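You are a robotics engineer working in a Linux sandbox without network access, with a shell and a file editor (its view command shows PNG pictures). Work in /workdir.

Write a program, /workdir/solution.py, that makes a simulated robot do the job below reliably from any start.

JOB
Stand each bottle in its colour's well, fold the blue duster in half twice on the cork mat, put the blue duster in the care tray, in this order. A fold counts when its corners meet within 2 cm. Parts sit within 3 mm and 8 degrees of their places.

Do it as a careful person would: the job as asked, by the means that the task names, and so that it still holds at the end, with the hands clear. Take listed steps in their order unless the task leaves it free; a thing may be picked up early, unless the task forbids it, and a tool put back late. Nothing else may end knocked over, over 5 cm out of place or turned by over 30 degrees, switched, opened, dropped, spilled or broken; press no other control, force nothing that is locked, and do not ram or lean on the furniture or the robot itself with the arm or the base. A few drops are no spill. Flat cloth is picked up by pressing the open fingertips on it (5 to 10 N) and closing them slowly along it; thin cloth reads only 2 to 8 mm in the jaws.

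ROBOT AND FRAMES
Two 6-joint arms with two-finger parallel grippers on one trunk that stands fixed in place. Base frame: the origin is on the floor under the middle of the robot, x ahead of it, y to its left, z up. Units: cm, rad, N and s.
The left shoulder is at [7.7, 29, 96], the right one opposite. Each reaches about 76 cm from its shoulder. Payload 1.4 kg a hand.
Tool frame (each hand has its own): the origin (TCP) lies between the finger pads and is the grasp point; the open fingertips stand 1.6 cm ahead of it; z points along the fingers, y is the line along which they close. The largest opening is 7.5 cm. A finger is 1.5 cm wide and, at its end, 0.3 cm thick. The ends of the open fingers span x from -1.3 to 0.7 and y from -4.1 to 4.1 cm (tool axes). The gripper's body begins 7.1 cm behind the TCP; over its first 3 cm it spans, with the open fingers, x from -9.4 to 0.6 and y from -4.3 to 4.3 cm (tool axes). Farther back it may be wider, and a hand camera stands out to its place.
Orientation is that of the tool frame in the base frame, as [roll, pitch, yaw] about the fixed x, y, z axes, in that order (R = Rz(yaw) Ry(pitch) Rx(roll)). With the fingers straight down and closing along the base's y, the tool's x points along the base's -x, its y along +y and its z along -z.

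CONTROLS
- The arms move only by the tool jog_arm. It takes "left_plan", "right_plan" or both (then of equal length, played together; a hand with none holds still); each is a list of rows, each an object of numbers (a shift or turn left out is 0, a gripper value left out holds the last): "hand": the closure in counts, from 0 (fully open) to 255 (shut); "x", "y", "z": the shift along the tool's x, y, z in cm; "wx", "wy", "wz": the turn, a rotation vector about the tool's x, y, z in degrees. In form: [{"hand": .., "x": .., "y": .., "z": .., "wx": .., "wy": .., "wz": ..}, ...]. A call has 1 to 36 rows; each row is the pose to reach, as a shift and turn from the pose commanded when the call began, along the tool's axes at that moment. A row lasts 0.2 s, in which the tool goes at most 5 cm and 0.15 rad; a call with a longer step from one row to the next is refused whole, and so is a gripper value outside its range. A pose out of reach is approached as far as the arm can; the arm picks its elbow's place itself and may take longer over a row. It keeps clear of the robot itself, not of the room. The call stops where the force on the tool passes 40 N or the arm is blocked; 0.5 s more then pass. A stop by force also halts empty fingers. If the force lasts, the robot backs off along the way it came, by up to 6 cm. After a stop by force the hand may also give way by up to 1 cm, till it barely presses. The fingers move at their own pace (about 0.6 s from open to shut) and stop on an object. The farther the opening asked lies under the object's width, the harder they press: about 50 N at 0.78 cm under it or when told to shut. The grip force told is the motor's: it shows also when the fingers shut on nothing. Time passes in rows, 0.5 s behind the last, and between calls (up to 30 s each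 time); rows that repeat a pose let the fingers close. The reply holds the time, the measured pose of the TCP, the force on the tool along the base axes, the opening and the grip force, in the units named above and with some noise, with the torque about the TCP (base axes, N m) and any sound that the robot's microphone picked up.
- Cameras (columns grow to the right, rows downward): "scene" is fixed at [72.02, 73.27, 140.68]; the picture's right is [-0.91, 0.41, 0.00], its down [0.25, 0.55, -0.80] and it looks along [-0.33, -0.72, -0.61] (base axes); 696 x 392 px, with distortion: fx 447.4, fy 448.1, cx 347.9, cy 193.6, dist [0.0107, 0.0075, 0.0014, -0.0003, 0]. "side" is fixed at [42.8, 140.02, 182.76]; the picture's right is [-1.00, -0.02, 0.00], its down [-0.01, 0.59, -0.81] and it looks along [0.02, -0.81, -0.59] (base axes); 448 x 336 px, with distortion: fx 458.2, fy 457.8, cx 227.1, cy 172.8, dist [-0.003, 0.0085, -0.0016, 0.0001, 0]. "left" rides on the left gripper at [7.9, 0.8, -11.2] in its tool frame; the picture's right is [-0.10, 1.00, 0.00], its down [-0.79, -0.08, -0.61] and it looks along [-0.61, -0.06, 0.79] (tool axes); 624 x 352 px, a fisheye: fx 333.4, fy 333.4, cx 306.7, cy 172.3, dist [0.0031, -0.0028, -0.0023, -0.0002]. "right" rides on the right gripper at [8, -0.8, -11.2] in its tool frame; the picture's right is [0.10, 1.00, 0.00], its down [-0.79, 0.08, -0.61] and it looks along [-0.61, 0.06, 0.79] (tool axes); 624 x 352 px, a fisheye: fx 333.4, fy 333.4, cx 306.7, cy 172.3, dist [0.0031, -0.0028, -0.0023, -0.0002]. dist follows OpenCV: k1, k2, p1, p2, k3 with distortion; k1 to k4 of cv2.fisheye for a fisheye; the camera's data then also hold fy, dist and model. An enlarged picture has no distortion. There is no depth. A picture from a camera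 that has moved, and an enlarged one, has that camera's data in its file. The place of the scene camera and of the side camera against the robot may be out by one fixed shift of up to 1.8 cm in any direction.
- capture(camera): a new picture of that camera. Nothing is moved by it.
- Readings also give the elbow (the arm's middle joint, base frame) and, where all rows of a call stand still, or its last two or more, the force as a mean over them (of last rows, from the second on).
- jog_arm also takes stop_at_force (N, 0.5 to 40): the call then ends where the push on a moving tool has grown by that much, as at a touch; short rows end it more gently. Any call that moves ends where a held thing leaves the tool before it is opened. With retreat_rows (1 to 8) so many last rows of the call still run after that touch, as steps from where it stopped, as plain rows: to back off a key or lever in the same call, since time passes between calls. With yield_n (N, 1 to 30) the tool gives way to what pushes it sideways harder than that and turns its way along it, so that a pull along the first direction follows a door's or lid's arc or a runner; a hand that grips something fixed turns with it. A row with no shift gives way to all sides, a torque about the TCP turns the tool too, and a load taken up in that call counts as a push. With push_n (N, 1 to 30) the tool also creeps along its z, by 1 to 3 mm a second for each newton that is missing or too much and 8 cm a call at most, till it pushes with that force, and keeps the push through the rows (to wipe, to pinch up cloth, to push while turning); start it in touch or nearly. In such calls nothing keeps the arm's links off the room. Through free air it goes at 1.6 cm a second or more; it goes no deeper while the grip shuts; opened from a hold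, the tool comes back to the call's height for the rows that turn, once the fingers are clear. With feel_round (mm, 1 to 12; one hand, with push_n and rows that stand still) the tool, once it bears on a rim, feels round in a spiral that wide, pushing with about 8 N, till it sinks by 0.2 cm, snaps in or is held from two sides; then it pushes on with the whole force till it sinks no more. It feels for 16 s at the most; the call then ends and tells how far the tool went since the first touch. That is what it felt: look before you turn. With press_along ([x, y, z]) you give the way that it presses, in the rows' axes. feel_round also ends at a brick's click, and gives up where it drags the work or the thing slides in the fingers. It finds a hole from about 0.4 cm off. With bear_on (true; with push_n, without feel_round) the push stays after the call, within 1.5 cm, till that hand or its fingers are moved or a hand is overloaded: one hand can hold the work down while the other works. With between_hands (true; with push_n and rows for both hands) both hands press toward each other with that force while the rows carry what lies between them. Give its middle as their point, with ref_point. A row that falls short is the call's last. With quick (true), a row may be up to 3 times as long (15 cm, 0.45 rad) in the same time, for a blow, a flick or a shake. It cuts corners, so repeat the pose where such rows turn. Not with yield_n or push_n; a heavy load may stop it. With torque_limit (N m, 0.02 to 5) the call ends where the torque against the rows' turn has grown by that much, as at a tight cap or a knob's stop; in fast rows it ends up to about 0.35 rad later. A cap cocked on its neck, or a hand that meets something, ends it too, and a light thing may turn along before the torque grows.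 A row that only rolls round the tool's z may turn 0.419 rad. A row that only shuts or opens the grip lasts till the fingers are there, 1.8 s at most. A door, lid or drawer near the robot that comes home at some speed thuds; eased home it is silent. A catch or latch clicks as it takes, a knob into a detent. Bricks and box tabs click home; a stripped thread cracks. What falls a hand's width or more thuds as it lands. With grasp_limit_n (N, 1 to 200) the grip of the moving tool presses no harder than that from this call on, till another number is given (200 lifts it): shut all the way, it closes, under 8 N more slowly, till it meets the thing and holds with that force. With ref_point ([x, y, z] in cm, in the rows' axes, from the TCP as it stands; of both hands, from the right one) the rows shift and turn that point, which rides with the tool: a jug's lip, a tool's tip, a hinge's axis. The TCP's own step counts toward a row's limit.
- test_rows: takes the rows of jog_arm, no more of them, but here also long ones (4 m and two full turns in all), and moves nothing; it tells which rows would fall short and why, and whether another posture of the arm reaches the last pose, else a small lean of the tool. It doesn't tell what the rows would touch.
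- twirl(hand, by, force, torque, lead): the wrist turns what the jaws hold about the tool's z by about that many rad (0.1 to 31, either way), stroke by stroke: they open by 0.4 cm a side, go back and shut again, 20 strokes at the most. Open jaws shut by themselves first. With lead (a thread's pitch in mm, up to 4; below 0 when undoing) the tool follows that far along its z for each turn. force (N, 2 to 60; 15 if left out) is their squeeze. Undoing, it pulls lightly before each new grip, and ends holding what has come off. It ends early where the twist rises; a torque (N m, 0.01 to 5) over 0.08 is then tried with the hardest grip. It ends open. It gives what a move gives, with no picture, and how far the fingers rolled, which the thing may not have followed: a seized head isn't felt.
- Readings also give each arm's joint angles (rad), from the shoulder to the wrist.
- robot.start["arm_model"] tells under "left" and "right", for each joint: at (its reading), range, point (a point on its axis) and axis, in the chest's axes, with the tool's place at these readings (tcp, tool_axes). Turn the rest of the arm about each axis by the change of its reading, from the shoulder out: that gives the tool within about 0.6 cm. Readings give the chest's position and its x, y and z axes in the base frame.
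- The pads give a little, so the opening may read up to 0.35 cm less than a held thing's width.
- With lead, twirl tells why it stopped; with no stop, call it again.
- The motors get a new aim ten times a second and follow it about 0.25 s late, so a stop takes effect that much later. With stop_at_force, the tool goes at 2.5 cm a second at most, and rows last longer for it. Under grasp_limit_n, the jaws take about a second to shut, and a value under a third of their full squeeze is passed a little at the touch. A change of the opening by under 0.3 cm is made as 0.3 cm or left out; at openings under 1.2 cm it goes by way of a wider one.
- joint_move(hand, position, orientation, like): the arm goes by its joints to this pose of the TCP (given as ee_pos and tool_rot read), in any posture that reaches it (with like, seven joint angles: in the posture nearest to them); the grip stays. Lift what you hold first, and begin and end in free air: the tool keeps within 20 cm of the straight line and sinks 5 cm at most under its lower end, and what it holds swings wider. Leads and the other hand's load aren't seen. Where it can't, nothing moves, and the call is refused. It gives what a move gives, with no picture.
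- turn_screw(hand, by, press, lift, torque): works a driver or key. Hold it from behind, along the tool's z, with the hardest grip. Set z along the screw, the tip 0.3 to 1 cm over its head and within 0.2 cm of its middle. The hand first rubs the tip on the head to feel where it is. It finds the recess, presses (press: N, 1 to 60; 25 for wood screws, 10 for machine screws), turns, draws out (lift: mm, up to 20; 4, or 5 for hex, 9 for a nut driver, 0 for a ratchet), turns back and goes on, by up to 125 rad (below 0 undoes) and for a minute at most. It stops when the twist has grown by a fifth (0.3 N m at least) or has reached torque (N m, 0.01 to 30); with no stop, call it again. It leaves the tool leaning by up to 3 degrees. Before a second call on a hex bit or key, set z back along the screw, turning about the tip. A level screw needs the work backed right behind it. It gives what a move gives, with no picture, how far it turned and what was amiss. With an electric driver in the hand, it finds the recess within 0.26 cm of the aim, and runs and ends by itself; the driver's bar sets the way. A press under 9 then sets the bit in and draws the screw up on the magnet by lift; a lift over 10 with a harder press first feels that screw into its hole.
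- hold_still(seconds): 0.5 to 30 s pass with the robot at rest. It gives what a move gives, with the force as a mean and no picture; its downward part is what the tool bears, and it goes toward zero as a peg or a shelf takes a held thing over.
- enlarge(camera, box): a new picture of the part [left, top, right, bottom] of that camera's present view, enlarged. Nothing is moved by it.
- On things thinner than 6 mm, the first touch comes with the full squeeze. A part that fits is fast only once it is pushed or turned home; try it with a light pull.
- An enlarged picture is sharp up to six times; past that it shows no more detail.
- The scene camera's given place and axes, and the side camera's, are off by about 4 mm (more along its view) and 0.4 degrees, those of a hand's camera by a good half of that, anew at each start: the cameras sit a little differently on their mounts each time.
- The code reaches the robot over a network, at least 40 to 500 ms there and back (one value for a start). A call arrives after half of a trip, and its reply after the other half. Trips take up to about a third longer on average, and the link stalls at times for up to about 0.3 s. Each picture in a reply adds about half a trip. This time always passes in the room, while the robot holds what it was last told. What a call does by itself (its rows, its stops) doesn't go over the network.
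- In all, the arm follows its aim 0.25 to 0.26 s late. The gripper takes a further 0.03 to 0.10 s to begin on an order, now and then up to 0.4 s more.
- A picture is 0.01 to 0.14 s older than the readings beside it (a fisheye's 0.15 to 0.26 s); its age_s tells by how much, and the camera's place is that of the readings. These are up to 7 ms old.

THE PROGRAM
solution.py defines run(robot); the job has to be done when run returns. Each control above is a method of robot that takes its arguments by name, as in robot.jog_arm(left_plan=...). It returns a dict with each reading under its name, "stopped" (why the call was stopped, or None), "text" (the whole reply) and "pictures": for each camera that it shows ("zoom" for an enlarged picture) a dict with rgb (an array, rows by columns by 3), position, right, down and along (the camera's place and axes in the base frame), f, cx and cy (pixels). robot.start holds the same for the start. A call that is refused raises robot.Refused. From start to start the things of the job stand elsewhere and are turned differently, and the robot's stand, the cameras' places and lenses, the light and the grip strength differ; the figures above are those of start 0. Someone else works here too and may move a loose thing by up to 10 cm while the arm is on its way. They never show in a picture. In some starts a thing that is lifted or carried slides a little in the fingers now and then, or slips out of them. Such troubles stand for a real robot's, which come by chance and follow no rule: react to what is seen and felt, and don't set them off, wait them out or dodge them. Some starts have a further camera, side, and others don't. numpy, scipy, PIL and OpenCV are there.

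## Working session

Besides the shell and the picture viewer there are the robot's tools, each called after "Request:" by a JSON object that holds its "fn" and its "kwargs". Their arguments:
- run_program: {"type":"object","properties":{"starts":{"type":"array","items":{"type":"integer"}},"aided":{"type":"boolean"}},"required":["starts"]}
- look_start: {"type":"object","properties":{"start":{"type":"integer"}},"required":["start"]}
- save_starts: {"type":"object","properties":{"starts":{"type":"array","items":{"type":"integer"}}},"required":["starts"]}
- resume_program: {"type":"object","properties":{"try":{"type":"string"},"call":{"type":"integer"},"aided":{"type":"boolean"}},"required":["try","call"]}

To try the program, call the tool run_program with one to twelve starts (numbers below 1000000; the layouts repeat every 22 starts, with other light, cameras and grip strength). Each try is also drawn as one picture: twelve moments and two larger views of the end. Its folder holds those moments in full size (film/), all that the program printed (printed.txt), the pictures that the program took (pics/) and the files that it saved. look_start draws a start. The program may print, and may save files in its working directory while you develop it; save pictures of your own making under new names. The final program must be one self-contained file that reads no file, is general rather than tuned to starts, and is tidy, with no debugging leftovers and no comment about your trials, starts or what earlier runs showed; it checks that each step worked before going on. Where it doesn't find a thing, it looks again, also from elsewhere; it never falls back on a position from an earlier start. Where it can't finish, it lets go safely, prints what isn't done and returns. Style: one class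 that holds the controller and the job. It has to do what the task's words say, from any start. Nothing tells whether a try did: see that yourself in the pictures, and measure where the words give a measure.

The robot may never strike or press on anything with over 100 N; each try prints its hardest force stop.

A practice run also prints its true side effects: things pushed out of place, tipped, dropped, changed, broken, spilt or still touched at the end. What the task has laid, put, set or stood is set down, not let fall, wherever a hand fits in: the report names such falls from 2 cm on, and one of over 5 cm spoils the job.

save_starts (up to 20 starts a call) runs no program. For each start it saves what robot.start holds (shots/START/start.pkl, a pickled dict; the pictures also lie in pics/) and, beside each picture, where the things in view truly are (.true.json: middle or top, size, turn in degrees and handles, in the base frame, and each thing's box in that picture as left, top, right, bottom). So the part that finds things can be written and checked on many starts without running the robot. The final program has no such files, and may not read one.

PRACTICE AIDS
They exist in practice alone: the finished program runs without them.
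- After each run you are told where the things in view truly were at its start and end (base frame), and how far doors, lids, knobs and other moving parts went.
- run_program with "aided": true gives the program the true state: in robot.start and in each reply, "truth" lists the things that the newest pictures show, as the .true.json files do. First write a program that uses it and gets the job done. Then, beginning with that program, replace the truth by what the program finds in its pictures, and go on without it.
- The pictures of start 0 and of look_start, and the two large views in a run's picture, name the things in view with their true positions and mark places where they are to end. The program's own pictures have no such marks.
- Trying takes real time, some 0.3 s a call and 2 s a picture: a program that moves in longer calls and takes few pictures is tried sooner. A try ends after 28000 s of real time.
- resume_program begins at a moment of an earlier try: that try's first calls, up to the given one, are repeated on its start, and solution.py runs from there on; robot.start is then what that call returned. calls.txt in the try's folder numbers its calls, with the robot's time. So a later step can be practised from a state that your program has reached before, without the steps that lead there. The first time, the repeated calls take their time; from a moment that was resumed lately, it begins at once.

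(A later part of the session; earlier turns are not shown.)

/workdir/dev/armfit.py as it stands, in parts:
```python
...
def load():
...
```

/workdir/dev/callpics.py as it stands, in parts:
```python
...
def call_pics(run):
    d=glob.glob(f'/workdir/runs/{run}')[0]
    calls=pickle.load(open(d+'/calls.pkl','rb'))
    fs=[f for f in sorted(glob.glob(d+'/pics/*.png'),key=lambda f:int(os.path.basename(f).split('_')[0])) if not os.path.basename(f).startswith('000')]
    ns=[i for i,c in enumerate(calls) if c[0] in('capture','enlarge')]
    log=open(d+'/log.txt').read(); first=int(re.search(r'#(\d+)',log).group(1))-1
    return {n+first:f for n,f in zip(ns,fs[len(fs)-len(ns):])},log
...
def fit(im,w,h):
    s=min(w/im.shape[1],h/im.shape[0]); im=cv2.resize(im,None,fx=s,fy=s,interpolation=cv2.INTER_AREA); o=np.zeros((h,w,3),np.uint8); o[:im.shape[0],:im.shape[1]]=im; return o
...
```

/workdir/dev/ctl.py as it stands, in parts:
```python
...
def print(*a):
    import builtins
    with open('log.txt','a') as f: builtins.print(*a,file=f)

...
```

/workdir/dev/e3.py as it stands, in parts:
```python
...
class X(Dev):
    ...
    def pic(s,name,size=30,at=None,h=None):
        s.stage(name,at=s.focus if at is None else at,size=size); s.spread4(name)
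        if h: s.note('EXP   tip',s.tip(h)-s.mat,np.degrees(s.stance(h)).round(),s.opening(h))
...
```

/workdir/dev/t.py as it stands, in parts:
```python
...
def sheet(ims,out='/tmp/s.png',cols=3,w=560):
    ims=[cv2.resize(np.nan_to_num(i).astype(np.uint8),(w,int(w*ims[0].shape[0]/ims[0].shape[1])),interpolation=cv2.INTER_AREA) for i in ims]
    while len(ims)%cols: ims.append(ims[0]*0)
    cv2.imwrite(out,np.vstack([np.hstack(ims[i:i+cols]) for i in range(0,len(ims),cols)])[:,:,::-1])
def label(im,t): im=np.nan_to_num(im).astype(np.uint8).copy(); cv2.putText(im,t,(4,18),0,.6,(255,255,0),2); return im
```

```bash
cd /workdir; awk '/BOX/{exit} {print}' runs/055_start8/log.txt | grep -v capture | cut -c1-210 | sed -n 1,110p
```

```text
  #1 t2.6 jog_arm n=4  l [34.32, 11.77, 91.52] F[-1.0, -0.7, 0.6] w7.52 | r [38.24, -12.37, 95.07] F[-1.7, -0.6, -0.9] w7.52
  #4 t7.2 jog_arm n=6  l [28.42, 28.73, 97.38] F[0.7, 0.5, -0.3] w7.52 | r [28.5, -24.6, 96.42] F[1.4, -0.1, 1.1] w7.52
plans {red: (1.50, 0.45), yellow: (1.50, 0.45), green: (1.50, 0.45)}
  #9 t16.3 jog_arm n=8  r [27.3, -13.31, 87.83] F[0.5, 1.0, -0.2] w6.0
  #11 t19.6 jog_arm n=4  r [30.01, -10.73, 79.99] F[-0.7, -0.4, 0.8] w6.0
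  #12 t21.8 jog_arm n=1 {'grasp_limit_n': 40} r [30.05, -10.75, 79.98] F[-0.8, 0.5, 1.3] w3.48
  #13 t23.5 jog_arm n=4  r [32.05, -14.46, 84.18] F[-0.4, 0.5, -0.2] w3.48
held [2.34 0.04 4.68] [0.   0.01 1.  ] (0.81) -0.57
  #15 t26.2 jog_arm n=2  r [34.68, -17.87, 84.14] F[0.6, 0.2, 0.1] w3.48
held [2.39 0.13 4.78] [-0.   -0.01  1.  ] (0.86) -0.45
  #17 t30.8 jog_arm n=11  r [46.95, -37.1, 84.37] F[-1.2, 0.4, -0.5] w3.48
held [2.35 0.09 4.77] [-0.01 -0.    1.  ] (0.93) -0.48
  #21 t35.6 jog_arm n=3  r [50.64, -37.41, 83.93] F[-2.5, 0.4, -0.8] w3.48
held [2.31 0.11 4.79] [-0.   -0.01  1.  ] (0.86) -0.49
  #23 t38.7 jog_arm n=2  r [54.91, -37.36, 84.11] F[1.2, 0.1, -1.4] w3.48
held [2.42 0.12 4.92] [-0.01 -0.01  1.  ] (0.92) -0.32
  #25 t41.7 jog_arm n=2  r [58.47, -37.32, 84.04] F[-1.8, -0.6, -1.9] w3.48
held [2.29 0.03 4.8 ] [0. 0. 1.] (0.91) -0.49
ring [ 57.96 -37.4   77.27] [0.18 0.07 0.24] 0.61
  #27 t44.8 jog_arm n=1  r [58.77, -37.31, 84.19] F[0.6, -0.1, -1.0] w3.48
step 1.40 [0.05 0.06 1.41]
  #28 t46.1 jog_arm n=2  r [58.71, -37.42, 83.63] F[1.5, 0.6, -1.0] w3.48
step 0.70 [-0.02 -0.04  0.85]
  #29 t47.3 jog_arm n=1  r [58.72, -37.32, 83.22] F[-0.8, -0.6, -1.1] w3.48
step 0.45 [-0.02  0.05  0.44]
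  #30 t48.9 jog_arm n=3  r [58.72, -37.4, 81.76] F[0.1, -0.7, -1.0] w3.48
step -1.00 [-0.   -0.03 -1.02]
  #31 t50.4 jog_arm n=3  r [58.77, -37.36, 80.48] F[-2.0, 0.1, 0.4] w3.48
step -2.50 [ 0.06  0.01 -2.31]
  #32 t51.8 jog_arm n=1  r [58.89, -37.4, 80.51] F[0.0, 0.2, 0.9] w5.48
  #33 t53.4 jog_arm n=3  r [55.38, -36.88, 87.79] F[2.3, -0.5, 0.2] w5.48
seated [0.06 0.06 0.31] [-0.01  0.01  1.  ] 0.85
plans {yellow: (1.22, 0.25), green: (1.50, 0.45)}
  #37 t61.6 jog_arm n=9  r [34.92, -14.47, 88.05] F[0.3, -0.7, 0.8] w5.96
  #39 t65.3 jog_arm n=4  r [37.88, -12.2, 80.12] F[-0.8, 0.0, 0.6] w5.96
  #40 t66.4 jog_arm n=1  r [38.13, -12.2, 80.0] F[-1.7, -0.5, 0.6] w5.96
  #41 t68.6 jog_arm n=1 {'grasp_limit_n': 40} r [38.17, -12.19, 80.02] F[-1.5, 0.3, 1.9] w3.48
  #42 t70.2 jog_arm n=3  r [38.99, -13.92, 84.25] F[-1.2, -0.6, -1.2] w3.48
held [2.59 0.09 4.74] [-0.  0.  1.] (0.84) -0.41
  #44 t73.7 jog_arm n=2  r [41.86, -16.54, 84.35] F[-0.3, 1.0, -1.5] w3.48
held [2.6  0.12 4.75] [-0.02 -0.01  1.  ] (0.83) -0.40
  #46 t77.0 jog_arm n=2  r [44.3, -19.32, 84.08] F[-0.4, -0.1, -0.5] w3.48
held [2.62 0.2  4.83] [-0.02 -0.    1.  ] (0.87) -0.32
  #48 t80.3 jog_arm n=2  r [46.83, -22.06, 84.07] F[-2.4, -0.3, -2.2] w3.48
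held [2.65 0.2  4.83] [-0.02 -0.    1.  ] (0.87) -0.30
  #52 t85.7 jog_arm n=3  r [50.8, -22.11, 84.33] F[1.4, 0.3, -0.2] w3.48
held [2.74 0.05 4.95] [-0.02 -0.    1.  ] (0.91) -0.15
  #54 t88.8 jog_arm n=2  r [54.62, -22.25, 84.36] F[-1.7, 0.5, -1.0] w3.48
held [2.66 0.07 4.78] [-0.01  0.01  1.  ] (0.88) -0.35
  #56 t91.9 jog_arm n=2  r [58.53, -22.48, 84.34] F[-3.0, -0.3, -0.6] w3.48
held [2.61 0.04 4.6 ] [-0.02 -0.    1.  ] (0.87) -0.53
ring [ 58.03 -22.4   77.08] [0.1  0.16 0.05] 0.60
  #58 t94.9 jog_arm n=1  r [58.96, -22.4, 84.19] F[-2.7, 0.2, -1.3] w3.48
step 1.40 [-0.08 -0.06  1.43]
  #59 t96.3 jog_arm n=2  r [59.22, -22.24, 83.54] F[0.4, 1.3, -0.4] w3.48
step 0.70 [0.22 0.1  0.77]
  #60 t97.5 jog_arm n=1  r [58.97, -22.44, 82.99] F[1.9, -0.5, -0.5] w3.48
step 0.37 [-0.06 -0.11  0.23]
  #61 t98.8 jog_arm n=2  r [59.02, -22.21, 82.07] F[-0.6, -0.1, 0.0] w3.48
step -1.00 [-0.02  0.11 -0.68]
  #62 t100.4 jog_arm n=3  r [59.05, -22.35, 80.6] F[-1.4, 0.0, 1.7] w3.48
step -2.50 [ 0.02 -0.02 -2.15]
  #63 t101.7 jog_arm n=1  r [59.06, -22.33, 80.51] F[0.2, -0.8, 0.4] w5.48
  #64 t103.3 jog_arm n=3  r [55.54, -22.72, 87.69] F[2.0, 0.7, -0.9] w5.48
seated [-0.02  0.05  0.19] [-0.  0.  1.] 0.86
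plans {yellow: (1.00, 0.45)}
  #68 t109.9 jog_arm n=4  r [47.25, -13.76, 88.4] F[-1.5, -0.2, 0.2] w5.96
  #70 t113.4 jog_arm n=4  r [50.74, -12.54, 80.02] F[-0.6, -0.6, 0.0] w5.96
  #71 t115.5 jog_arm n=1 {'grasp_limit_n': 40} r [50.95, -12.47, 80.11] F[-1.8, -1.1, 1.1] w3.44
  #72 t117.0 jog_arm n=3  r [50.49, -14.34, 84.52] F[0.7, 0.1, 0.6] w3.48
held [4.37 0.52 8.75] [ 0.04 -0.05  1.  ] (0.51, 0.48, 0.56, 0.91) 3.99
  #74 t121.1 jog_arm n=4  r [49.53, -18.62, 88.64] F[-1.4, 0.3, 0.1] w2.0 STOP stopped in row 4 (right hand): the held thing left the tool; the commanded pose is now the measured one
  #75 t122.5 jog_arm n=1  r [49.52, -18.59, 88.64] F[0.0, -0.8, 0.9] w5.48
  #76 t124.1 jog_arm n=3  r [46.38, -20.74, 95.92] F[-0.1, 0.1, 0.1] w5.48
  #77 t126.7 jog_arm n=8  r [28.11, -30.3, 103.48] F[0.3, 0.6, 0.9] w7.48
fallen? [0.55 0.45 0.13] [0.87 0.67 0.96] [ 48.13 -26.51  74.33] [ 48.74 -20.92  76.41] [-0.06 -1.    0.  ]
  #81 t135.8 jog_arm n=12  r [48.83, -30.67, 85.63] F[-1.2, 0.0, 1.1] w5.96
fallen? [0.53] [1.] [ 48.43 -25.61  74.33] [ 48.74 -20.62  76.41] [-0.06 -1.    0.  ]
  #83 t139.7 jog_arm n=3  r [48.98, -30.88, 80.18] F[-1.5, 0.2, 0.3] w3.16
  #84 t140.9 jog_arm n=1  r [48.88, -30.61, 79.88] F[0.1, 0.4, -0.3] w3.16
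  #85 t142.3 jog_arm n=2  r [48.85, -30.52, 77.42] F[-1.3, -0.2, 1.1] w3.16
  #86 t143.6 jog_arm n=1 {'grasp_limit_n': 40} r [48.87, -30.63, 77.48] F[-0.2, 0.4, 1.7] w2.88
  #87 t144.9 jog_arm n=1  r [48.86, -30.67, 77.47] F[0.0, 0.2, 0.2] w4.16
  #88 t146.5 jog_arm n=3  r [48.71, -30.75, 85.16] F[1.0, 0.6, 0.5] w4.16
  #89 t149.9 jog_arm n=12  r [28.19, -30.36, 103.75] F[1.0, -0.4, 0.4] w7.48
fallen? [0.3  0.41 0.41] [0.81 0.62 1.  ] [ 48.43 -25.91  74.33] [ 48.74 -20.62  76.41] [-0.06 -1.    0.  ]
  #93 t159.1 jog_arm n=12  r [48.07, -30.42, 85.86] F[-2.1, 0.0, 0.3] w6.04
fallen? [0.53] [0.93] [ 48.73 -25.31  74.33] [ 48.74 -20.62  76.41] [-0.06 -1.    0.  ]
  #95 t163.3 jog_arm n=4  r [48.54, -30.4, 79.89] F[-0.6, -0.6, 1.0] w3.24
  #96 t164.6 jog_arm n=2  r [48.56, -30.43, 77.43] F[1.2, -0.2, 0.4] w3.24
  #97 t166.3 jog_arm n=1 {'grasp_limit_n': 40} r [48.61, -30.53, 77.64] F[-1.0, -0.1, 1.5] w2.08
  #98 t170.3 jog_arm n=15  r [36.67, -30.06, 77.5] F[-0.5, -0.2, 1.7] w2.08
  #99 t172.0 jog_arm n=1 {'grasp_limit_n': 5} r [36.68, -30.04, 77.52] F[-0.3, -0.1, 0.8] w2.12
  #100 t177.7 jog_arm n=24  r [48.55, -29.98, 84.17] F[-0.8, -1.0, -1.4] w2.12
  #101 t179.1 jog_arm n=1  r [48.62, -29.97, 84.22] F[0.5, -0.3, 0.3] w4.2
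  #102 t180.6 jog_arm n=3  r [48.87, -30.03, 93.01] F[-0.2, 0.0, -0.3] w4.2
  #103 t183.2 jog_arm n=8  r [28.32, -30.07, 103.61] F[1.1, 0.2, 1.0] w7.52
fallen? [0.61 0.7  0.27] [0.85 0.86 0.33] [ 49.63 -29.51  74.33] [ 53.55 -33.75  76.41] [-0.9   0.43  0.  ]
  #107 t191.6 jog_arm n=8  r [45.28, -30.25, 86.4] F[-2.4, -1.4, -0.1] w6.0
fallen? [0.61] [1.] [ 49.93 -30.41  74.33] [ 55.23 -30.07  76.41] [-1.   -0.01  0.  ]
  #109 t196.0 jog_arm n=3  r [45.27, -30.5, 82.0] F[-1.7, 0.4, 0.4] w3.8
  #110 t197.4 jog_arm n=2  r [45.55, -30.54, 79.8] F[0.1, -0.7, 0.0] w3.2
  #111 t198.7 jog_arm n=1  r [45.32, -30.63, 79.63] F[-1.1, 0.1, 0.7] w3.2
  #112 t200.8 jog_arm n=1 {'grasp_limit_n': 40} r [45.29, -30.6, 79.49] F[-0.2, -0.5, 1.4] w0.0
  #113 t202.2 jog_arm n=1  r [45.2, -30.66, 79.43] F[-0.8, 0.4, -0.9] w4.16
  #114 t203.7 jog_arm n=3  r [45.15, -30.62, 87.76] F[-1.7, 0.2, -0.6] w4.16
  #115 t206.4 jog_arm n=8  r [28.22, -30.31, 103.43] F[0.4, 0.9, -0.3] w7.44
fallen? [0.61 0.7  0.13] [0.85 0.81 0.41] [ 49.63 -29.51  74.33] [ 54.12 -33.05  76.41] [-0.96  0.29  0.  ]
  #119 t214.7 jog_arm n=8  r [45.09, -30.18, 88.03] F[-1.8, -0.7, -0.8] w6.04
fallen? [0.63] [0.94] [ 51.73 -30.11  74.33] [ 55.23 -30.07  76.41] [-1.   -0.01  0.  ]
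```

```bash
cd /workdir; awk '/BOX/{exit} {print}' runs/055_start1/log.txt | grep -v capture | cut -c1-190 | awk 'NR>2' | grep -n -E -A7 -B4 'STOP|fallen|held.* [1-9]\.[0-9]+$' | sed -n 1,75p; for d in runs/05[35]_*; do echo $d $(grep -E '^held' $d/log.txt | awk '$NF>0.5{printf "%s ",$NF}') $(grep -c 'held thing left' $d/log.txt) $(grep -c fallen $d/log.txt); done
```

```text
37-  #43 t48.9 jog_arm n=1 {'grasp_limit_n': 40} r [55.85, -8.42, 79.7] F[2.6, 0.8, 0.5] w3.49
38-  #44 t49.9 jog_arm n=2  r [56.06, -8.38, 84.64] F[-2.1, -0.6, -1.3] w3.49
39-held [ 2.3  -0.02  6.37] [0.05 0.07 1.  ] (0.57, 0.57, 0.35, 0.21) 0.96
40-  #46 t51.8 jog_arm n=3  r [53.65, -12.4, 84.52] F[3.5, 2.2, -1.8] w3.49
41:held [ 2.88 -0.05  7.52] [0.28 0.16 0.95] (0.23, 0.20, 0.15, 0.12) 2.14
42-  #48 t53.7 jog_arm n=3  r [53.15, -15.68, 86.62] F[1.3, 1.2, 0.7] w3.49
43:held [ 3.13 -0.1   7.8 ] [0.22 0.11 0.97] (0.38, 0.23, 0.14, 0.14) 2.55
44-  #50 t57.4 jog_arm n=9  r [46.62, -32.53, 86.88] F[0.7, 1.1, -1.1] w3.49
45:held [ 3.86 -0.42  7.49] [0.32 0.08 0.95] (0.24, 0.20, 0.23, 0.16) 2.58
46-  #52 t60.4 jog_arm n=4  r [43.91, -33.23, 84.45] F[-0.1, 0.4, -0.5] w3.49
47-  #53 t61.4 jog_arm n=2  r [44.13, -33.32, 83.26] F[0.5, -0.4, 0.6] w3.49
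48-  #54 t62.4 jog_arm n=1  r [44.15, -33.31, 83.28] F[-0.1, 0.4, 0.1] w5.49
49-  #55 t63.6 jog_arm n=3  r [39.73, -33.9, 90.56] F[0.3, -0.3, 0.3] w5.49
50-  #56 t65.4 jog_arm n=6  r [27.83, -27.27, 102.87] F[0.1, -0.5, -0.6] w7.49
51:fallen? [0.36 0.15 0.3 ] [0.47 0.76 0.94] [ 42.27 -15.79  73.82] [ 46.02 -16.8   75.9 ] [-0.99  0.14  0.  ]
52-  #60 t72.5 jog_arm n=8  r [36.38, -15.85, 85.49] F[-1.5, -0.8, -0.3] w6.08
53:fallen? [0.53] [1.] [ 41.07 -15.79  73.82] [ 46.02 -16.8   75.9 ] [-0.99  0.14  0.  ]
54-  #62 t75.5 jog_arm n=3  r [36.32, -15.65, 79.85] F[0.4, 0.6, 0.6] w3.29
55-  #63 t76.3 jog_arm n=1  r [36.16, -15.76, 79.66] F[0.3, 0.0, 0.1] w3.29
56-  #64 t77.2 jog_arm n=2  r [36.06, -15.69, 77.22] F[0.0, -0.7, -0.7] w3.29
57-  #65 t78.9 jog_arm n=1 {'grasp_limit_n': 40} r [35.85, -15.71, 77.29] F[-1.2, 0.2, 0.4] w2.12
58-  #66 t81.3 jog_arm n=8  r [37.37, -24.49, 77.44] F[-0.3, -0.6, -1.5] w2.12
59-  #67 t82.6 jog_arm n=1 {'grasp_limit_n': 5} r [37.36, -24.47, 77.36] F[0.8, 0.2, 0.1] w2.18
60-  #68 t88.0 jog_arm n=24  r [47.37, -24.88, 84.84] F[-3.0, 0.9, 1.1] w2.18
61-  #69 t88.9 jog_arm n=1  r [48.45, -24.82, 84.69] F[-0.9, 0.3, -0.5] w4.18
62-  #70 t90.1 jog_arm n=3  r [48.76, -24.84, 93.09] F[-2.7, -0.4, 0.2] w4.18
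63-  #71 t92.3 jog_arm n=8  r [28.02, -27.3, 103.21] F[0.3, -1.1, 1.0] w7.47
64:fallen? [0.53 0.28 0.18] [0.99 0.85 1.  ] [ 46.77 -22.09  73.82] [ 52.37 -24.15  75.9 ] [-1.   -0.01  0.  ]
65-  #75 t98.6 jog_arm n=8  r [42.93, -24.92, 85.59] F[1.2, 0.0, 0.5] w5.87
66:fallen? [0.53] [1.] [ 47.37 -24.19  73.82] [ 52.37 -24.15  75.9 ] [-1.   -0.01  0.  ]
67-  #77 t102.1 jog_arm n=4  r [42.56, -24.73, 79.58] F[-1.2, -0.5, -0.1] w3.56
68-  #78 t103.1 jog_arm n=2  r [42.83, -24.69, 77.32] F[-1.3, -0.9, 1.5] w3.08
69-  #79 t103.9 jog_arm n=1  r [42.82, -24.77, 77.28] F[0.0, -0.7, 2.5] w3.1
70-  #80 t104.7 jog_arm n=1  r [42.76, -24.8, 77.22] F[1.9, -1.4, 5.7] w3.1
71-  #81 t105.7 jog_arm n=1 {'grasp_limit_n': 40} r [42.75, -24.78, 77.23] F[0.8, 0.1, 5.3] w2.99
72-  #82 t106.9 jog_arm n=1  r [42.72, -24.79, 77.29] F[0.6, 0.1, 0.2] w4.19
73-  #83 t108.1 jog_arm n=3  r [42.16, -24.82, 84.79] F[0.6, 0.5, -0.7] w4.19
74-  #84 t110.3 jog_arm n=8  r [28.13, -27.35, 103.53] F[0.0, 0.5, 0.7] w7.49
75:fallen? [0.53 0.28 0.18] [0.96 0.92 1.  ] [ 46.77 -21.79  73.82] [ 52.07 -23.85  75.9 ] [-1.   -0.01  0.  ]
76-  #88 t116.8 jog_arm n=8  r [42.56, -24.65, 85.5] F[-1.0, 0.3, -0.1] w6.1
77:fallen? [0.53] [1.] [ 47.37 -23.89  73.82] [ 52.37 -23.85  75.9 ] [-1.   -0.01  0.  ]
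78-  #90 t119.8 jog_arm n=3  r [42.91, -24.5, 79.86] F[-1.9, -0.8, 0.9] w3.31
79-  #91 t120.5 jog_arm n=1  r [42.79, -24.1, 79.7] F[0.3, -0.4, 0.1] w3.31
80-  #92 t121.5 jog_arm n=2  r [42.57, -24.15, 77.21] F[-1.2, -0.2, -0.1] w3.31
81-  #93 t123.6 jog_arm n=1 {'grasp_limit_n': 40} r [42.41, -24.29, 77.16] F[-0.3, -0.2, 1.0] w2.12
82-  #94 t125.6 jog_arm n=7  r [37.39, -24.59, 77.65] F[0.1, -0.3, 0.5] w2.12
83-  #95 t126.4 jog_arm n=1 {'grasp_limit_n': 5} r [37.36, -24.62, 77.63] F[-0.5, -0.6, 0.0] w2.18
84-  #96 t131.8 jog_arm n=24  r [47.64, -24.61, 84.93] F[-2.7, 0.5, 1.9] w2.12
85-  #97 t132.8 jog_arm n=1  r [48.63, -24.56, 84.73] F[-0.7, -0.1, -0.2] w4.21
86-  #98 t134.0 jog_arm n=3  r [48.82, -24.51, 93.19] F[-1.7, 0.0, -0.8] w4.21
87-  #99 t136.2 jog_arm n=8  r [28.23, -27.47, 103.52] F[0.3, 0.2, 1.2] w7.51
88:fallen? [0.53 0.27 0.18] [1.   0.85 0.99] [ 47.37 -21.49  73.82] [ 52.97 -23.55  75.9 ] [-1.   -0.01  0.  ]
89-  #103 t142.6 jog_arm n=8  r [43.64, -23.96, 85.6] F[0.2, 0.6, -0.2] w6.01
90:fallen? [0.53] [1.] [ 47.97 -23.59  73.82] [ 52.92 -24.3   75.9 ] [-0.99  0.14  0.  ]
91-  #105 t145.6 jog_arm n=3  r [43.42, -23.79, 79.93] F[-1.7, -0.6, 0.1] w4.43
92-  #106 t146.6 jog_arm n=2  r [43.16, -23.8, 77.14] F[-1.9, -0.4, 0.1] w3.22
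93-  #107 t147.5 jog_arm n=1 {'grasp_limit_n': 40} r [43.23, -23.85, 77.35] F[-1.4, -1.1, 0.5] w2.09
94-  #108 t149.5 jog_arm n=7  r [37.19, -24.56, 77.68] F[0.5, 0.1, -0.6] w2.09
95-  #109 t150.8 jog_arm n=1 {'grasp_limit_n': 5} r [37.18, -24.58, 77.69] F[0.9, 0.7, 0.2] w2.14
96-  #110 t156.2 jog_arm n=24  r [48.56, -24.45, 84.31] F[-1.4, -0.3, -0.7] w2.11
97-  #111 t157.2 jog_arm n=1  r [48.63, -24.48, 84.41] F[-1.1, 0.1, 0.4] w4.21
98-  #112 t158.3 jog_arm n=3  r [48.8, -24.42, 93.28] F[-0.4, -0.6, 0.0] w4.21
99-  #113 t160.7 jog_arm n=8  r [28.3, -27.59, 103.27] F[1.0, -1.0, 1.5] w7.51
100:fallen? [0.4  0.12 0.53] [0.45 0.63 0.94] [ 50.07 -23.59  73.82] [ 55.37 -23.25  75.9 ] [-1.   -0.01  0.  ]
101-  #117 t167.2 jog_arm n=8  r [45.85, -23.89, 88.51] F[-1.6, -0.1, 0.0] w6.01
102:fallen? [0.53] [1.] [ 50.07 -23.59  73.82] [ 55.37 -23.55  75.9 ] [-1.   -0.01  0.  ]
103-  #119 t170.9 jog_arm n=4  r [45.75, -23.5, 82.17] F[2.3, 0.2, 0.4] w3.2
104-  #120 t172.0 jog_arm n=2  r [45.79, -23.44, 79.82] F[1.6, 0.3, 0.4] w3.2
105-  #121 t172.8 jog_arm n=1  r [45.81, -23.83, 79.65] F[-0.4, -0.3, 0.2] w3.2
106-  #122 t174.4 jog_arm n=1 {'grasp_limit_n': 40} r [45.79, -23.88, 79.6] F[0.8, -0.1, 0.0] w0.0
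107-  #123 t175.3 jog_arm n=1  r [45.81, -23.85, 79.57] F[0.4, -0.4, 0.2] w4.16
108-  #124 t176.5 jog_arm n=3  r [45.72, -23.87, 87.81] F[-0.2, 0.2, 0.5] w4.16
109-  #125 t178.7 jog_arm n=8  r [28.47, -27.32, 103.78] F[0.3, 0.2, 0.5] w7.45
110:fallen? [0.43 0.33 0.53] [0.7  0.51 0.83] [ 50.07 -23.59  73.82] [ 55.32 -24.6   75.9 ] [-0.99  0.14  0.  ]
111-  #129 t185.4 jog_arm n=8  r [45.73, -23.53, 88.25] F[-1.7, -0.9, -1.1] w5.96
runs/053_start0 0.58 0 2
runs/053_start1 0.56 0.63 0.55 0 0
runs/053_start11 0.61 0 0
runs/053_start16 0.59 0.55 0.55 0.53 0 22
runs/053_start19 0.58 0.97 0.51 0 24
runs/053_start2 0.57 0.55 0.54 0 2
runs/053_start3 0.62 0.53 0 2
runs/053_start4 0.55 0 0
runs/053_start6 0 26
runs/053_start7 0.54 0.53 0 0
runs/053_start8 0.54 0.61 0.60 1 19
runs/053_start9 0.60 0.54 0.60 0 0
runs/055_start0 0 0
runs/055_start1 0.96 2.14 2.55 2.58 0 24
runs/055_start10 0 0
runs/055_start13 1 2
runs/055_start15 1 0
runs/055_start16 0.92 1.70 1.29 2.54 2.53 2.00 0 6
runs/055_start19 0 0
runs/055_start2 0 2
runs/055_start6 3.07 3.06 3.19 2.88 0 2
runs/055_start7 1 0
runs/055_start8 3.99 2 22
runs/055_start9 0 0
```

```bash
cd /workdir; cat dev/callpics.py; cat dev/t.py; sed -n 30,40p runs/055_start1/log.txt | cut -c1-200; sed -n 41,62p runs/055_start1/log.txt | cut -c1-200 | grep -E 'plans|capture'
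```

```text
from t import *
import re
def call_pics(run):
    d=glob.glob(f'/workdir/runs/{run}')[0]
    calls=pickle.load(open(d+'/calls.pkl','rb'))
    fs=[f for f in sorted(glob.glob(d+'/pics/*.png'),key=lambda f:int(os.path.basename(f).split('_')[0])) if not os.path.basename(f).startswith('000')]
    ns=[i for i,c in enumerate(calls) if c[0] in('capture','enlarge')]
    log=open(d+'/log.txt').read(); first=int(re.search(r'#(\d+)',log).group(1))-1
    return {n+first:f for n,f in zip(ns,fs[len(fs)-len(ns):])},log
def before(run,tag):
    m,log=call_pics(run); out=[]; last=None
    for l in log.split('\n'):
        k=re.match(r'\s+#(\d+) (capture|enlarge)',l)
        if k: last=int(k.group(1))
        elif l.startswith(tag) and last in m: out.append((last,m[last],l))
    return out
def fit(im,w,h):
    s=min(w/im.shape[1],h/im.shape[0]); im=cv2.resize(im,None,fx=s,fy=s,interpolation=cv2.INTER_AREA); o=np.zeros((h,w,3),np.uint8); o[:im.shape[0],:im.shape[1]]=im; return o
if __name__=='__main__':
    cols=int(sys.argv[3]); w=1600//cols; h=int(w*float(sys.argv[4]) if len(sys.argv)>4 else w)
    sheet([label(fit(np.clip(pic(f)['rgb']*1.3,0,255).astype(np.uint8),w,h),f"s{r.split('start')[1]} {n}") for r in sys.argv[1].split(',') for n,f,l in before(r,sys.argv[2])],cols=cols,w=w)
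import sys,pickle,json,time,glob,os; sys.path.insert(0,'/workdir/dev')
from job import *
np.set_printoptions(precision=2,suppress=True,linewidth=200)
def start(s): return pickle.load(open(f'/workdir/shots/{s}/start.pkl','rb'))
def truth(s):
    T={}
    for c in('scene','side','right','left'):
        for t in json.load(open(f'/workdir/shots/{s}/pics/000_{c}.true.json'))['things']: T.setdefault(t['name'],{}).update(t)
    return T
def pic(fn):
    d=json.load(open(fn[:-4]+'.json')); d['rgb']=cv2.imread(fn)[:,:,::-1].copy(); return d
def sheet(ims,out='/tmp/s.png',cols=3,w=560):
    ims=[cv2.resize(np.nan_to_num(i).astype(np.uint8),(w,int(w*ims[0].shape[0]/ims[0].shape[1])),interpolation=cv2.INTER_AREA) for i in ims]
    while len(ims)%cols: ims.append(ims[0]*0)
    cv2.imwrite(out,np.vstack([np.hstack(ims[i:i+cols]) for i in range(0,len(ims),cols)])[:,:,::-1])
def label(im,t): im=np.nan_to_num(im).astype(np.uint8).copy(); cv2.putText(im,t,(4,18),0,.6,(255,255,0),2); return im
  #25 capture right
held [2.74 0.21 4.95] [-0.01  0.01  1.  ] (0.80) -0.15
  #26 t28.6 jog_arm n=2  r [54.45, -16.99, 84.23] F[-1.7, -1.1, -1.5] w3.46
  #27 capture right
held [2.79 0.22 4.9 ] [-0. -0.  1.] (0.84) -0.18
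  #28 t30.7 jog_arm n=2  r [58.29, -17.32, 84.31] F[-1.8, -0.7, -2.5] w3.46
  #29 capture right
held [2.78 0.27 4.84] [-0. -0.  1.] (0.85) -0.24
ring [ 58.15 -16.77  76.57] [0.13 0.07 0.05] 0.57
  #30 t32.8 jog_arm n=1  r [58.93, -17.42, 84.15] F[-3.4, 0.1, -1.0] w3.46
step 1.40 [0.01 0.   1.38]
  #37 capture right
  #38 capture scene
  #39 capture side
plans {red: (1.42, 0.25), yellow: (1.22, 0.65)}
  #41 capture right
  #45 capture right
```

```bash
cd /workdir/dev; cat > pics.py <<'EOF'
from callpics import *
ims=[]
for spec in sys.argv[2:]:
    run,ns=spec.split(':'); m,_=call_pics(run)
    for n in ns.split(','): ims.append(label(fit(np.clip(pic(m[int(n)])['rgb']*1.2,0,255).astype(np.uint8),1400//int(sys.argv[1]),int(1400/int(sys.argv[1])*.57)),run[-7:]+' '+n))
sheet(ims,cols=int(sys.argv[1]),w=1400//int(sys.argv[1]))
EOF
sed -n 41,52p ../runs/055_start1/log.txt | cut -c1-150; python3 pics.py 3 055_start1:41,45,47,49,51,58
```

```text
  #31 t33.6 jog_arm n=1  r [58.97, -17.37, 83.71] F[-0.2, -0.5, -0.4] w3.46
step 0.70 [0.05 0.05 0.94]
  #32 t34.4 jog_arm n=1  r [58.91, -17.45, 83.31] F[0.1, 0.5, -0.1] w3.46
step 0.54 [-0.03 -0.03  0.54]
  #33 t35.6 jog_arm n=3  r [58.88, -17.44, 81.8] F[-1.1, -0.1, -0.3] w3.46
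step -1.00 [-0.05 -0.01 -0.97]
  #34 t36.8 jog_arm n=3  r [58.95, -17.47, 80.48] F[-1.7, 0.5, 1.1] w3.46
step -2.50 [-0.02 -0.06 -2.28]
  #35 t37.8 jog_arm n=1  r [59.08, -17.41, 80.39] F[-1.1, -0.6, 1.3] w5.45
  #36 t38.9 jog_arm n=3  r [55.69, -18.12, 87.72] F[0.5, -0.5, -0.3] w5.45
  #37 capture right
seated [0.1  0.   0.12] [-0.01 -0.    1.  ] 0.84
```

View /tmp/s.png

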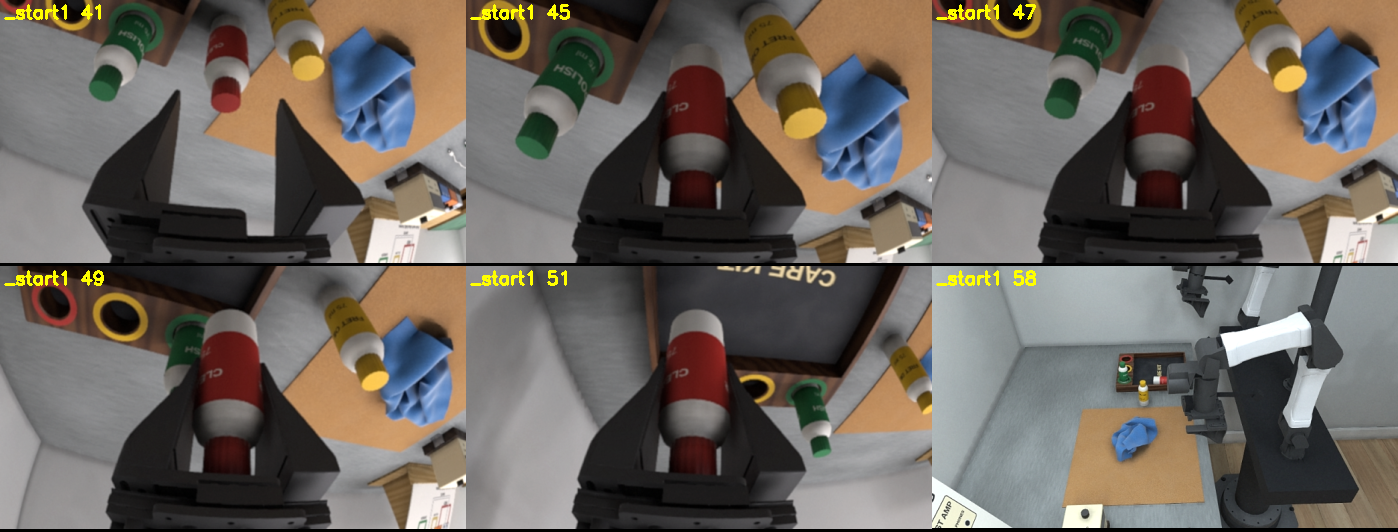

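```bash
cd /workdir/dev; python3 - <<'EOF'
from t import *
c=pickle.load(open('../runs/055_start1/calls.pkl','rb'))
for n in (41,45,47,49,51,57):
    r=c[n][2]
    for t in r.get('truth') or []:
        if 'cleaner' in t['name']: print(n,{k:v for k,v in t.items() if k not in('name','box')})
for n in (42,43,44,46,48,50,52,53): print(n,c[n][2].get('right_ee_pos'),c[n][2].get('right_tool_rot'))
EOF
for d in ../runs/055_start6 ../runs/055_start16; do echo $d;  awk '/BOX/{exit} {print}' $d/log.txt | grep -E 'plans|held|fallen|STOP|seated|grasp_limit' | cut -c1-140; done
```

```text
41 {'centre': [56.0, -9.0, 79.4], 'size': [3.5, 3.5, 10.8], 'yaw': -85.0, 'tilt': 0, 'foot_top_z': [74.0, 84.8]}
45 {'centre': [55.2, -9.3, 83.2], 'size': [3.5, 3.5, 10.8], 'yaw': -85.0, 'tilt': 2, 'foot_top_z': [77.7, 88.6]}
47 {'centre': [55.7, -11.9, 86.4], 'size': [3.5, 3.5, 10.8], 'yaw': -89.0, 'tilt': 2, 'foot_top_z': [80.9, 91.9]}
49 {'centre': [53.4, -15.9, 86.4], 'size': [3.5, 3.5, 10.8], 'yaw': -93.0, 'tilt': 1, 'foot_top_z': [80.9, 91.8]}
51 {'centre': [46.7, -32.4, 86.7], 'size': [3.5, 3.5, 10.8], 'yaw': -111.0, 'tilt': 1, 'foot_top_z': [81.3, 92.1]}
57 {'centre': [41.2, -16.6, 76.4], 'size': [3.5, 3.5, 10.8], 'yaw': 85.0, 'tilt': 90, 'foot_top_z': [73.9, 78.9]}
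42 [55.92, -8.41, 79.93] [3.103, 0.291, -2.752]
43 [55.85, -8.42, 79.7] [3.105, 0.286, -2.752]
44 [56.06, -8.38, 84.64] [3.105, 0.3, -2.753]
46 [53.65, -12.4, 84.52] [3.107, 0.244, -2.819]
48 [53.15, -15.68, 86.62] [3.105, 0.3, -2.887]
50 [46.62, -32.53, 86.88] [3.105, 0.297, 3.081]
52 [43.91, -33.23, 84.45] [3.004, 0.604, 3.044]
53 [44.13, -33.32, 83.26] [2.998, 0.618, 3.039]
../runs/055_start6
plans {red: (1.46, 0.55), yellow: (1.50, 0.45), green: (1.50, 0.45)}
  #12 t16.4 jog_arm n=1 {'grasp_limit_n': 40} r [31.12, -11.58, 79.49] F[0.3, 0.0, -0.4] w3.5
held [2.9  0.06 4.61] [-0.01  0.01  1.  ] (0.67, 0.47, 0.20, 0.20) -0.36
held [2.88 0.11 4.62] [-0.01 -0.01  1.  ] (0.72) -0.36
held [2.78 0.16 4.6 ] [-0.01 -0.01  1.  ] (0.74) -0.42
held [2.82 0.11 4.6 ] [-0.02 -0.    1.  ] (0.76) -0.40
held [2.86 0.14 4.57] [-0.02 -0.    1.  ] (0.84) -0.41
held [2.8  0.21 4.58] [-0.02  0.    1.  ] (0.77) -0.43
seated [ 0.17 -0.01  0.2 ] [-0.01  0.01  1.  ] 0.80
plans {yellow: (1.18, 0.75), green: (1.50, 0.45)}
  #41 t49.5 jog_arm n=1 {'grasp_limit_n': 40} r [38.46, -13.61, 79.58] F[-1.2, 0.0, 0.4] w3.49
held [2.71 0.01 4.85] [0. 0. 1.] (0.85) -0.26
held [2.71 0.05 4.87] [-0.01 -0.    1.  ] (0.79) -0.24
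held [2.74 0.12 4.83] [-0.01 -0.01  1.  ] (0.83) -0.26
held [2.74 0.17 4.9 ] [-0.02 -0.    1.  ] (0.81) -0.20
held [2.79 0.14 4.81] [-0.01  0.    1.  ] (0.87) -0.26
held [2.77 0.08 4.76] [ 0. -0.  1.] (0.87) -0.31
seated [0.15 0.08 0.16] [-0.01  0.    1.  ] 0.85
plans {yellow: (1.00, 0.45)}
  #69 t80.8 jog_arm n=1 {'grasp_limit_n': 40} r [57.27, -13.02, 79.73] F[0.4, -0.7, 1.1] w3.49
held [4.1  0.12 7.89] [-0.01 -0.01  1.  ] (0.49, 0.52, 0.91) 3.07
held [4.18 0.28 7.83] [-0.02 -0.02  1.  ] (0.90) 3.06
held [4.19 0.16 7.97] [-0.02 -0.03  1.  ] (0.88) 3.19
held [4.11 0.05 7.68] [-0.03 -0.06  1.  ] (0.86) 2.88
fallen? [0.93 0.9  0.84] [0.31 0.5  0.49] [ 42.72 -31.21  74.43] [ 48.26 -30.12  76.51] [-0.99 -0.16  0.  ]
plans {yellow: (1.00, 0.45)}
fallen? [1.] [0.85] [ 43.32 -31.21  74.43] [ 50.3  -34.63  76.51] [0.83 0.56 0.  ]
  #89 t109.2 jog_arm n=1 {'grasp_limit_n': 40} r [42.08, -30.3, 80.12] F[0.0, 0.0, 0.8] w3.5
held [ 2.4  -0.08  4.79] [-0.   -0.02  1.  ] (0.94) -0.45
held [ 2.41 -0.08  4.81] [-0.01 -0.02  1.  ] (0.86) -0.42
held [ 2.43 -0.05  4.87] [-0.01 -0.03  1.  ] (0.86) -0.36
held [ 2.5  -0.06  4.84] [-0.01 -0.02  1.  ] (0.85) -0.36
seated [ 0.08 -0.05  0.19] [-0.01 -0.01  1.  ] 0.84
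../runs/055_start16
plans {red: (1.50, 0.45), yellow: (1.46, 0.55), green: (1.46, 0.55)}
  #12 t16.3 jog_arm n=1 {'grasp_limit_n': 40} r [36.2, -3.0, 80.99] F[-0.3, 0.5, 0.7] w3.5
held [ 2.63 -0.1   4.54] [-0.02 -0.01  1.  ] (0.84) -0.55
held [2.68 0.1  4.63] [-0.04 -0.03  1.  ] (0.78) -0.45
held [2.6  0.18 4.63] [-0.04 -0.01  1.  ] (0.90) -0.49
held [2.6  0.14 4.63] [-0.04 -0.02  1.  ] (0.85) -0.49
held [2.6  0.18 4.65] [-0.04 -0.02  1.  ] (0.77) -0.47
held [2.55 0.14 4.62] [-0.05 -0.01  1.  ] (0.76) -0.52
seated [-0.09 -0.09  0.25] [-0. -0.  1.] 0.80
plans {red: (1.18, 0.75), green: (1.10, 0.55)}
  #40 t49.2 jog_arm n=1 {'grasp_limit_n': 40} r [43.48, -2.71, 81.22] F[0.1, -0.1, 0.7] w3.5
held [4.17 0.04 3.79] [0.01 0.01 1.  ] (0.85) -0.19
held [ 4.16 -0.04  3.81] [-0.01 -0.    1.  ] (0.79) -0.18
held [ 4.09 -0.08  3.86] [-0.01 -0.01  1.  ] (0.85) -0.19
held [4.13 0.03 3.84] [-0.01 -0.01  1.  ] (0.86) -0.18
held [ 4.17 -0.07  3.82] [-0.01 -0.    1.  ] (0.88) -0.17
held [4.03 0.11 4.02] [0. 0. 1.] (0.88) -0.12
held [4.17 0.12 3.76] [0.06 0.03 1.  ] (0.87) -0.18
held [4.08 0.1  3.77] [0.08 0.02 1.  ] (0.77) -0.24
held [4.09 0.11 3.9 ] [0.05 0.03 1.  ] (0.91) -0.15
held [4.01 0.13 3.83] [0.03 0.03 1.  ] (0.90) -0.26
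held [4.05 0.12 3.9 ] [0.05 0.03 1.  ] (0.87) -0.18
held [4.04 0.16 3.82] [0.05 0.03 1.  ] (0.87) -0.24
held [ 4.11 -0.02  3.89] [0.12 0.01 0.99] (0.91) -0.14
held [4.17 0.01 3.84] [0.07 0.02 1.  ] (0.90) -0.13
held [ 4.15 -0.01  3.73] [0.04 0.03 1.  ] (0.85) -0.22
held [4.11 0.01 3.77] [0.03 0.03 1.  ] (0.81) -0.23
held [ 4.1  -0.06  3.73] [0.06 0.03 1.  ] (0.90) -0.26
held [ 4.1  -0.03  3.83] [0.04 0.02 1.  ] (0.87) -0.20
seated [ 0.05 -0.19  0.08] [-0.  0.  1.] 0.83
plans {green: (1.26, 0.55)}
  #111 t129.1 jog_arm n=1 {'grasp_limit_n': 40} r [52.13, -2.2, 81.01] F[-0.8, -0.4, 0.4] w3.5
held [ 2.94 -0.07  5.03] [0.03 0.03 1.  ] (0.80) 0.02
held [ 3.12 -0.12  4.96] [0.01 0.   1.  ] (0.77) 0.06
held [2.87 0.04 5.02] [0.02 0.01 1.  ] (0.80) -0.03
held [2.78 0.02 5.  ] [ 0. -0.  1.] (0.78) -0.09
held [2.77 0.03 4.87] [0.01 0.   1.  ] (0.78) -0.20
held [3.29 0.19 4.88] [ 0.01 -0.    1.  ] (0.83) 0.09
held [ 2.7  -0.02  4.88] [0.04 0.01 1.  ] (0.87) -0.23
held [ 2.85 -0.13  5.23] [0.03 0.02 1.  ] (0.76) 0.14
held [2.69 0.   5.03] [-0.01  0.02  1.  ] (0.74) -0.11
held [2.68 0.04 4.86] [-0.01  0.    1.  ] (0.78) -0.26
held [2.66 0.05 4.84] [-0.  0.  1.] (0.80) -0.28
held [3.07 0.09 4.89] [0.02 0.01 1.  ] (0.90) -0.02
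held [2.82 0.02 4.97] [0.03 0.01 1.  ] (0.83) -0.09
held [ 2.59 -0.12  4.82] [0.02 0.01 1.  ] (0.84) -0.33
held [2.76 0.02 4.75] [-0.01 -0.    1.  ] (0.80) -0.31
held [ 2.72 -0.06  4.87] [-0.01  0.    1.  ] (0.79) -0.23
held [2.7  0.03 4.83] [-0. -0.  1.] (0.83) -0.27
held [ 2.93 -0.02  4.91] [0.03 0.   1.  ] (0.79) -0.09
held [ 2.86 -0.09  4.94] [0.05 0.01 1.  ] (0.86) -0.10
held [ 3.79 -0.13  5.56] [0.05 0.01 1.  ] (0.36, 0.81) 0.92
held [ 4.4  -0.06  6.08] [0.06 0.04 1.  ] (0.51, 0.28, 0.29, 0.10) 1.70
fallen? [1.   0.97 0.63] [0.73 0.2  0.47] [ 52.4  -12.6   74.27] [56.33 -9.76 76.35] [-0.73 -0.69  0.  ]
plans {green: (1.14, 0.55)}
fallen? [1.] [0.83] [ 53.   -12.    74.27] [63.28 -8.22 75.75] [0.83 0.56 0.  ]
  #194 t221.8 jog_arm n=1 {'grasp_limit_n': 40} r [51.67, -11.94, 82.01] F[-0.6, 0.0, 2.3] w3.46
held [ 3.39 -0.    4.89] [0.03 0.01 1.  ] (0.83) 0.14
held [ 3.33 -0.01  4.83] [0.01 0.01 1.  ] (0.83) 0.06
held [3.43 0.03 4.98] [0.02 0.02 1.  ] (0.88) 0.25
held [4.55 0.29 5.47] [0.04 0.03 1.  ] (0.48, 0.81) 1.29
held [5.18 0.06 6.55] [0.06 0.05 1.  ] (0.57, 0.35, 0.41, 0.14) 2.54
held [5.42 0.33 6.35] [0.06 0.04 1.  ] (0.87) 2.53
held [5.   0.12 6.  ] [0.15 0.09 0.98] (0.41, 0.22, 0.10, 0.10) 2.00
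fallen? [0.88 0.94 0.82] [0.35 0.29 0.59] [ 52.1  -12.3   74.27] [ 56.89 -10.08  76.35] [-0.9  -0.44  0.  ]
plans {green: (0.99, 0.55)}
fallen? [1.] [0.83] [ 52.7  -12.    74.27] [63.88 -8.22 75.75] [0.83 0.56 0.  ]
  #229 t267.4 jog_arm n=1 {'grasp_limit_n': 40} r [50.95, -11.92, 81.29] F[0.0, 0.2, 1.8] w3.46
held [2.78 0.11 4.68] [-0.   -0.01  1.  ] (0.94) -0.36
held [ 2.78 -0.01  4.65] [-0.01 -0.01  1.  ] (0.90) -0.38
held [2.79 0.09 4.67] [-0.01 -0.02  1.  ] (0.92) -0.36
held [3.09 0.13 4.68] [-0.01 -0.02  1.  ] (0.94) -0.19
held [2.77 0.02 4.71] [-0.01 -0.02  1.  ] (0.92) -0.34
held [ 2.56 -0.03  4.62] [-0.02 -0.02  1.  ] (0.87) -0.52
held [2.78 0.04 4.52] [-0.02 -0.01  1.  ] (0.93) -0.49
held [2.75 0.02 4.59] [0.   0.01 1.  ] (0.76) -0.45
held [ 2.7  -0.02  4.45] [-0.03 -0.02  1.  ] (0.90) -0.60
held [2.98 0.11 4.47] [-0.01 -0.02  1.  ] (0.95) -0.44
held [2.7  0.06 4.56] [ 0.02 -0.01  1.  ] (0.92) -0.50
held [2.66 0.13 4.22] [-0.04 -0.02  1.  ] (0.90) -0.82
held [2.95 0.18 4.32] [-0.04 -0.02  1.  ] (0.88) -0.58
held [2.97 0.2  4.42] [-0.04 -0.02  1.  ] (0.91) -0.48
held [2.85 0.11 4.39] [-0.03 -0.01  1.  ] (0.90) -0.57
held [2.97 0.16 4.45] [-0.01 -0.02  1.  ] (0.93) -0.46
held [2.77 0.04 4.44] [ 0.02 -0.02  1.  ] (0.91) -0.57
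held [ 2.44 -0.1   4.45] [-0.01 -0.02  1.  ] (0.90) -0.73
held [2.89 0.04 4.38] [-0.02 -0.01  1.  ] (0.93) -0.57
fallen? [0.95 0.86 0.96] [0.35 0.42 0.62] [ 52.4  -12.6   74.27] [ 57.19 -10.08  76.35] [-0.9  -0.44  0.  ]
plans {green: (1.15, 0.55)}
fallen? [1.] [0.83] [ 52.7  -12.    74.27] [62.93 -6.87 75.75] [0.96 0.3  0.  ]
  #307 t354.0 jog_arm n=1 {'grasp_limit_n': 40} r [50.97, -12.02, 81.79] F[-2.1, -0.7, 0.1] w3.46
held [3.11 0.02 4.84] [-0.02 -0.01  1.  ] (0.88) -0.06
held [ 3.06 -0.01  5.01] [0.02 0.02 1.  ] (0.88) 0.07
held [ 3.11 -0.18  5.09] [0.02 0.01 1.  ] (0.86) 0.16
held [2.74 0.13 4.98] [0.02 0.01 1.  ] (0.88) -0.13
seated [-0.76 -0.29  0.04] [-0.01 -0.    1.  ] 0.77
```

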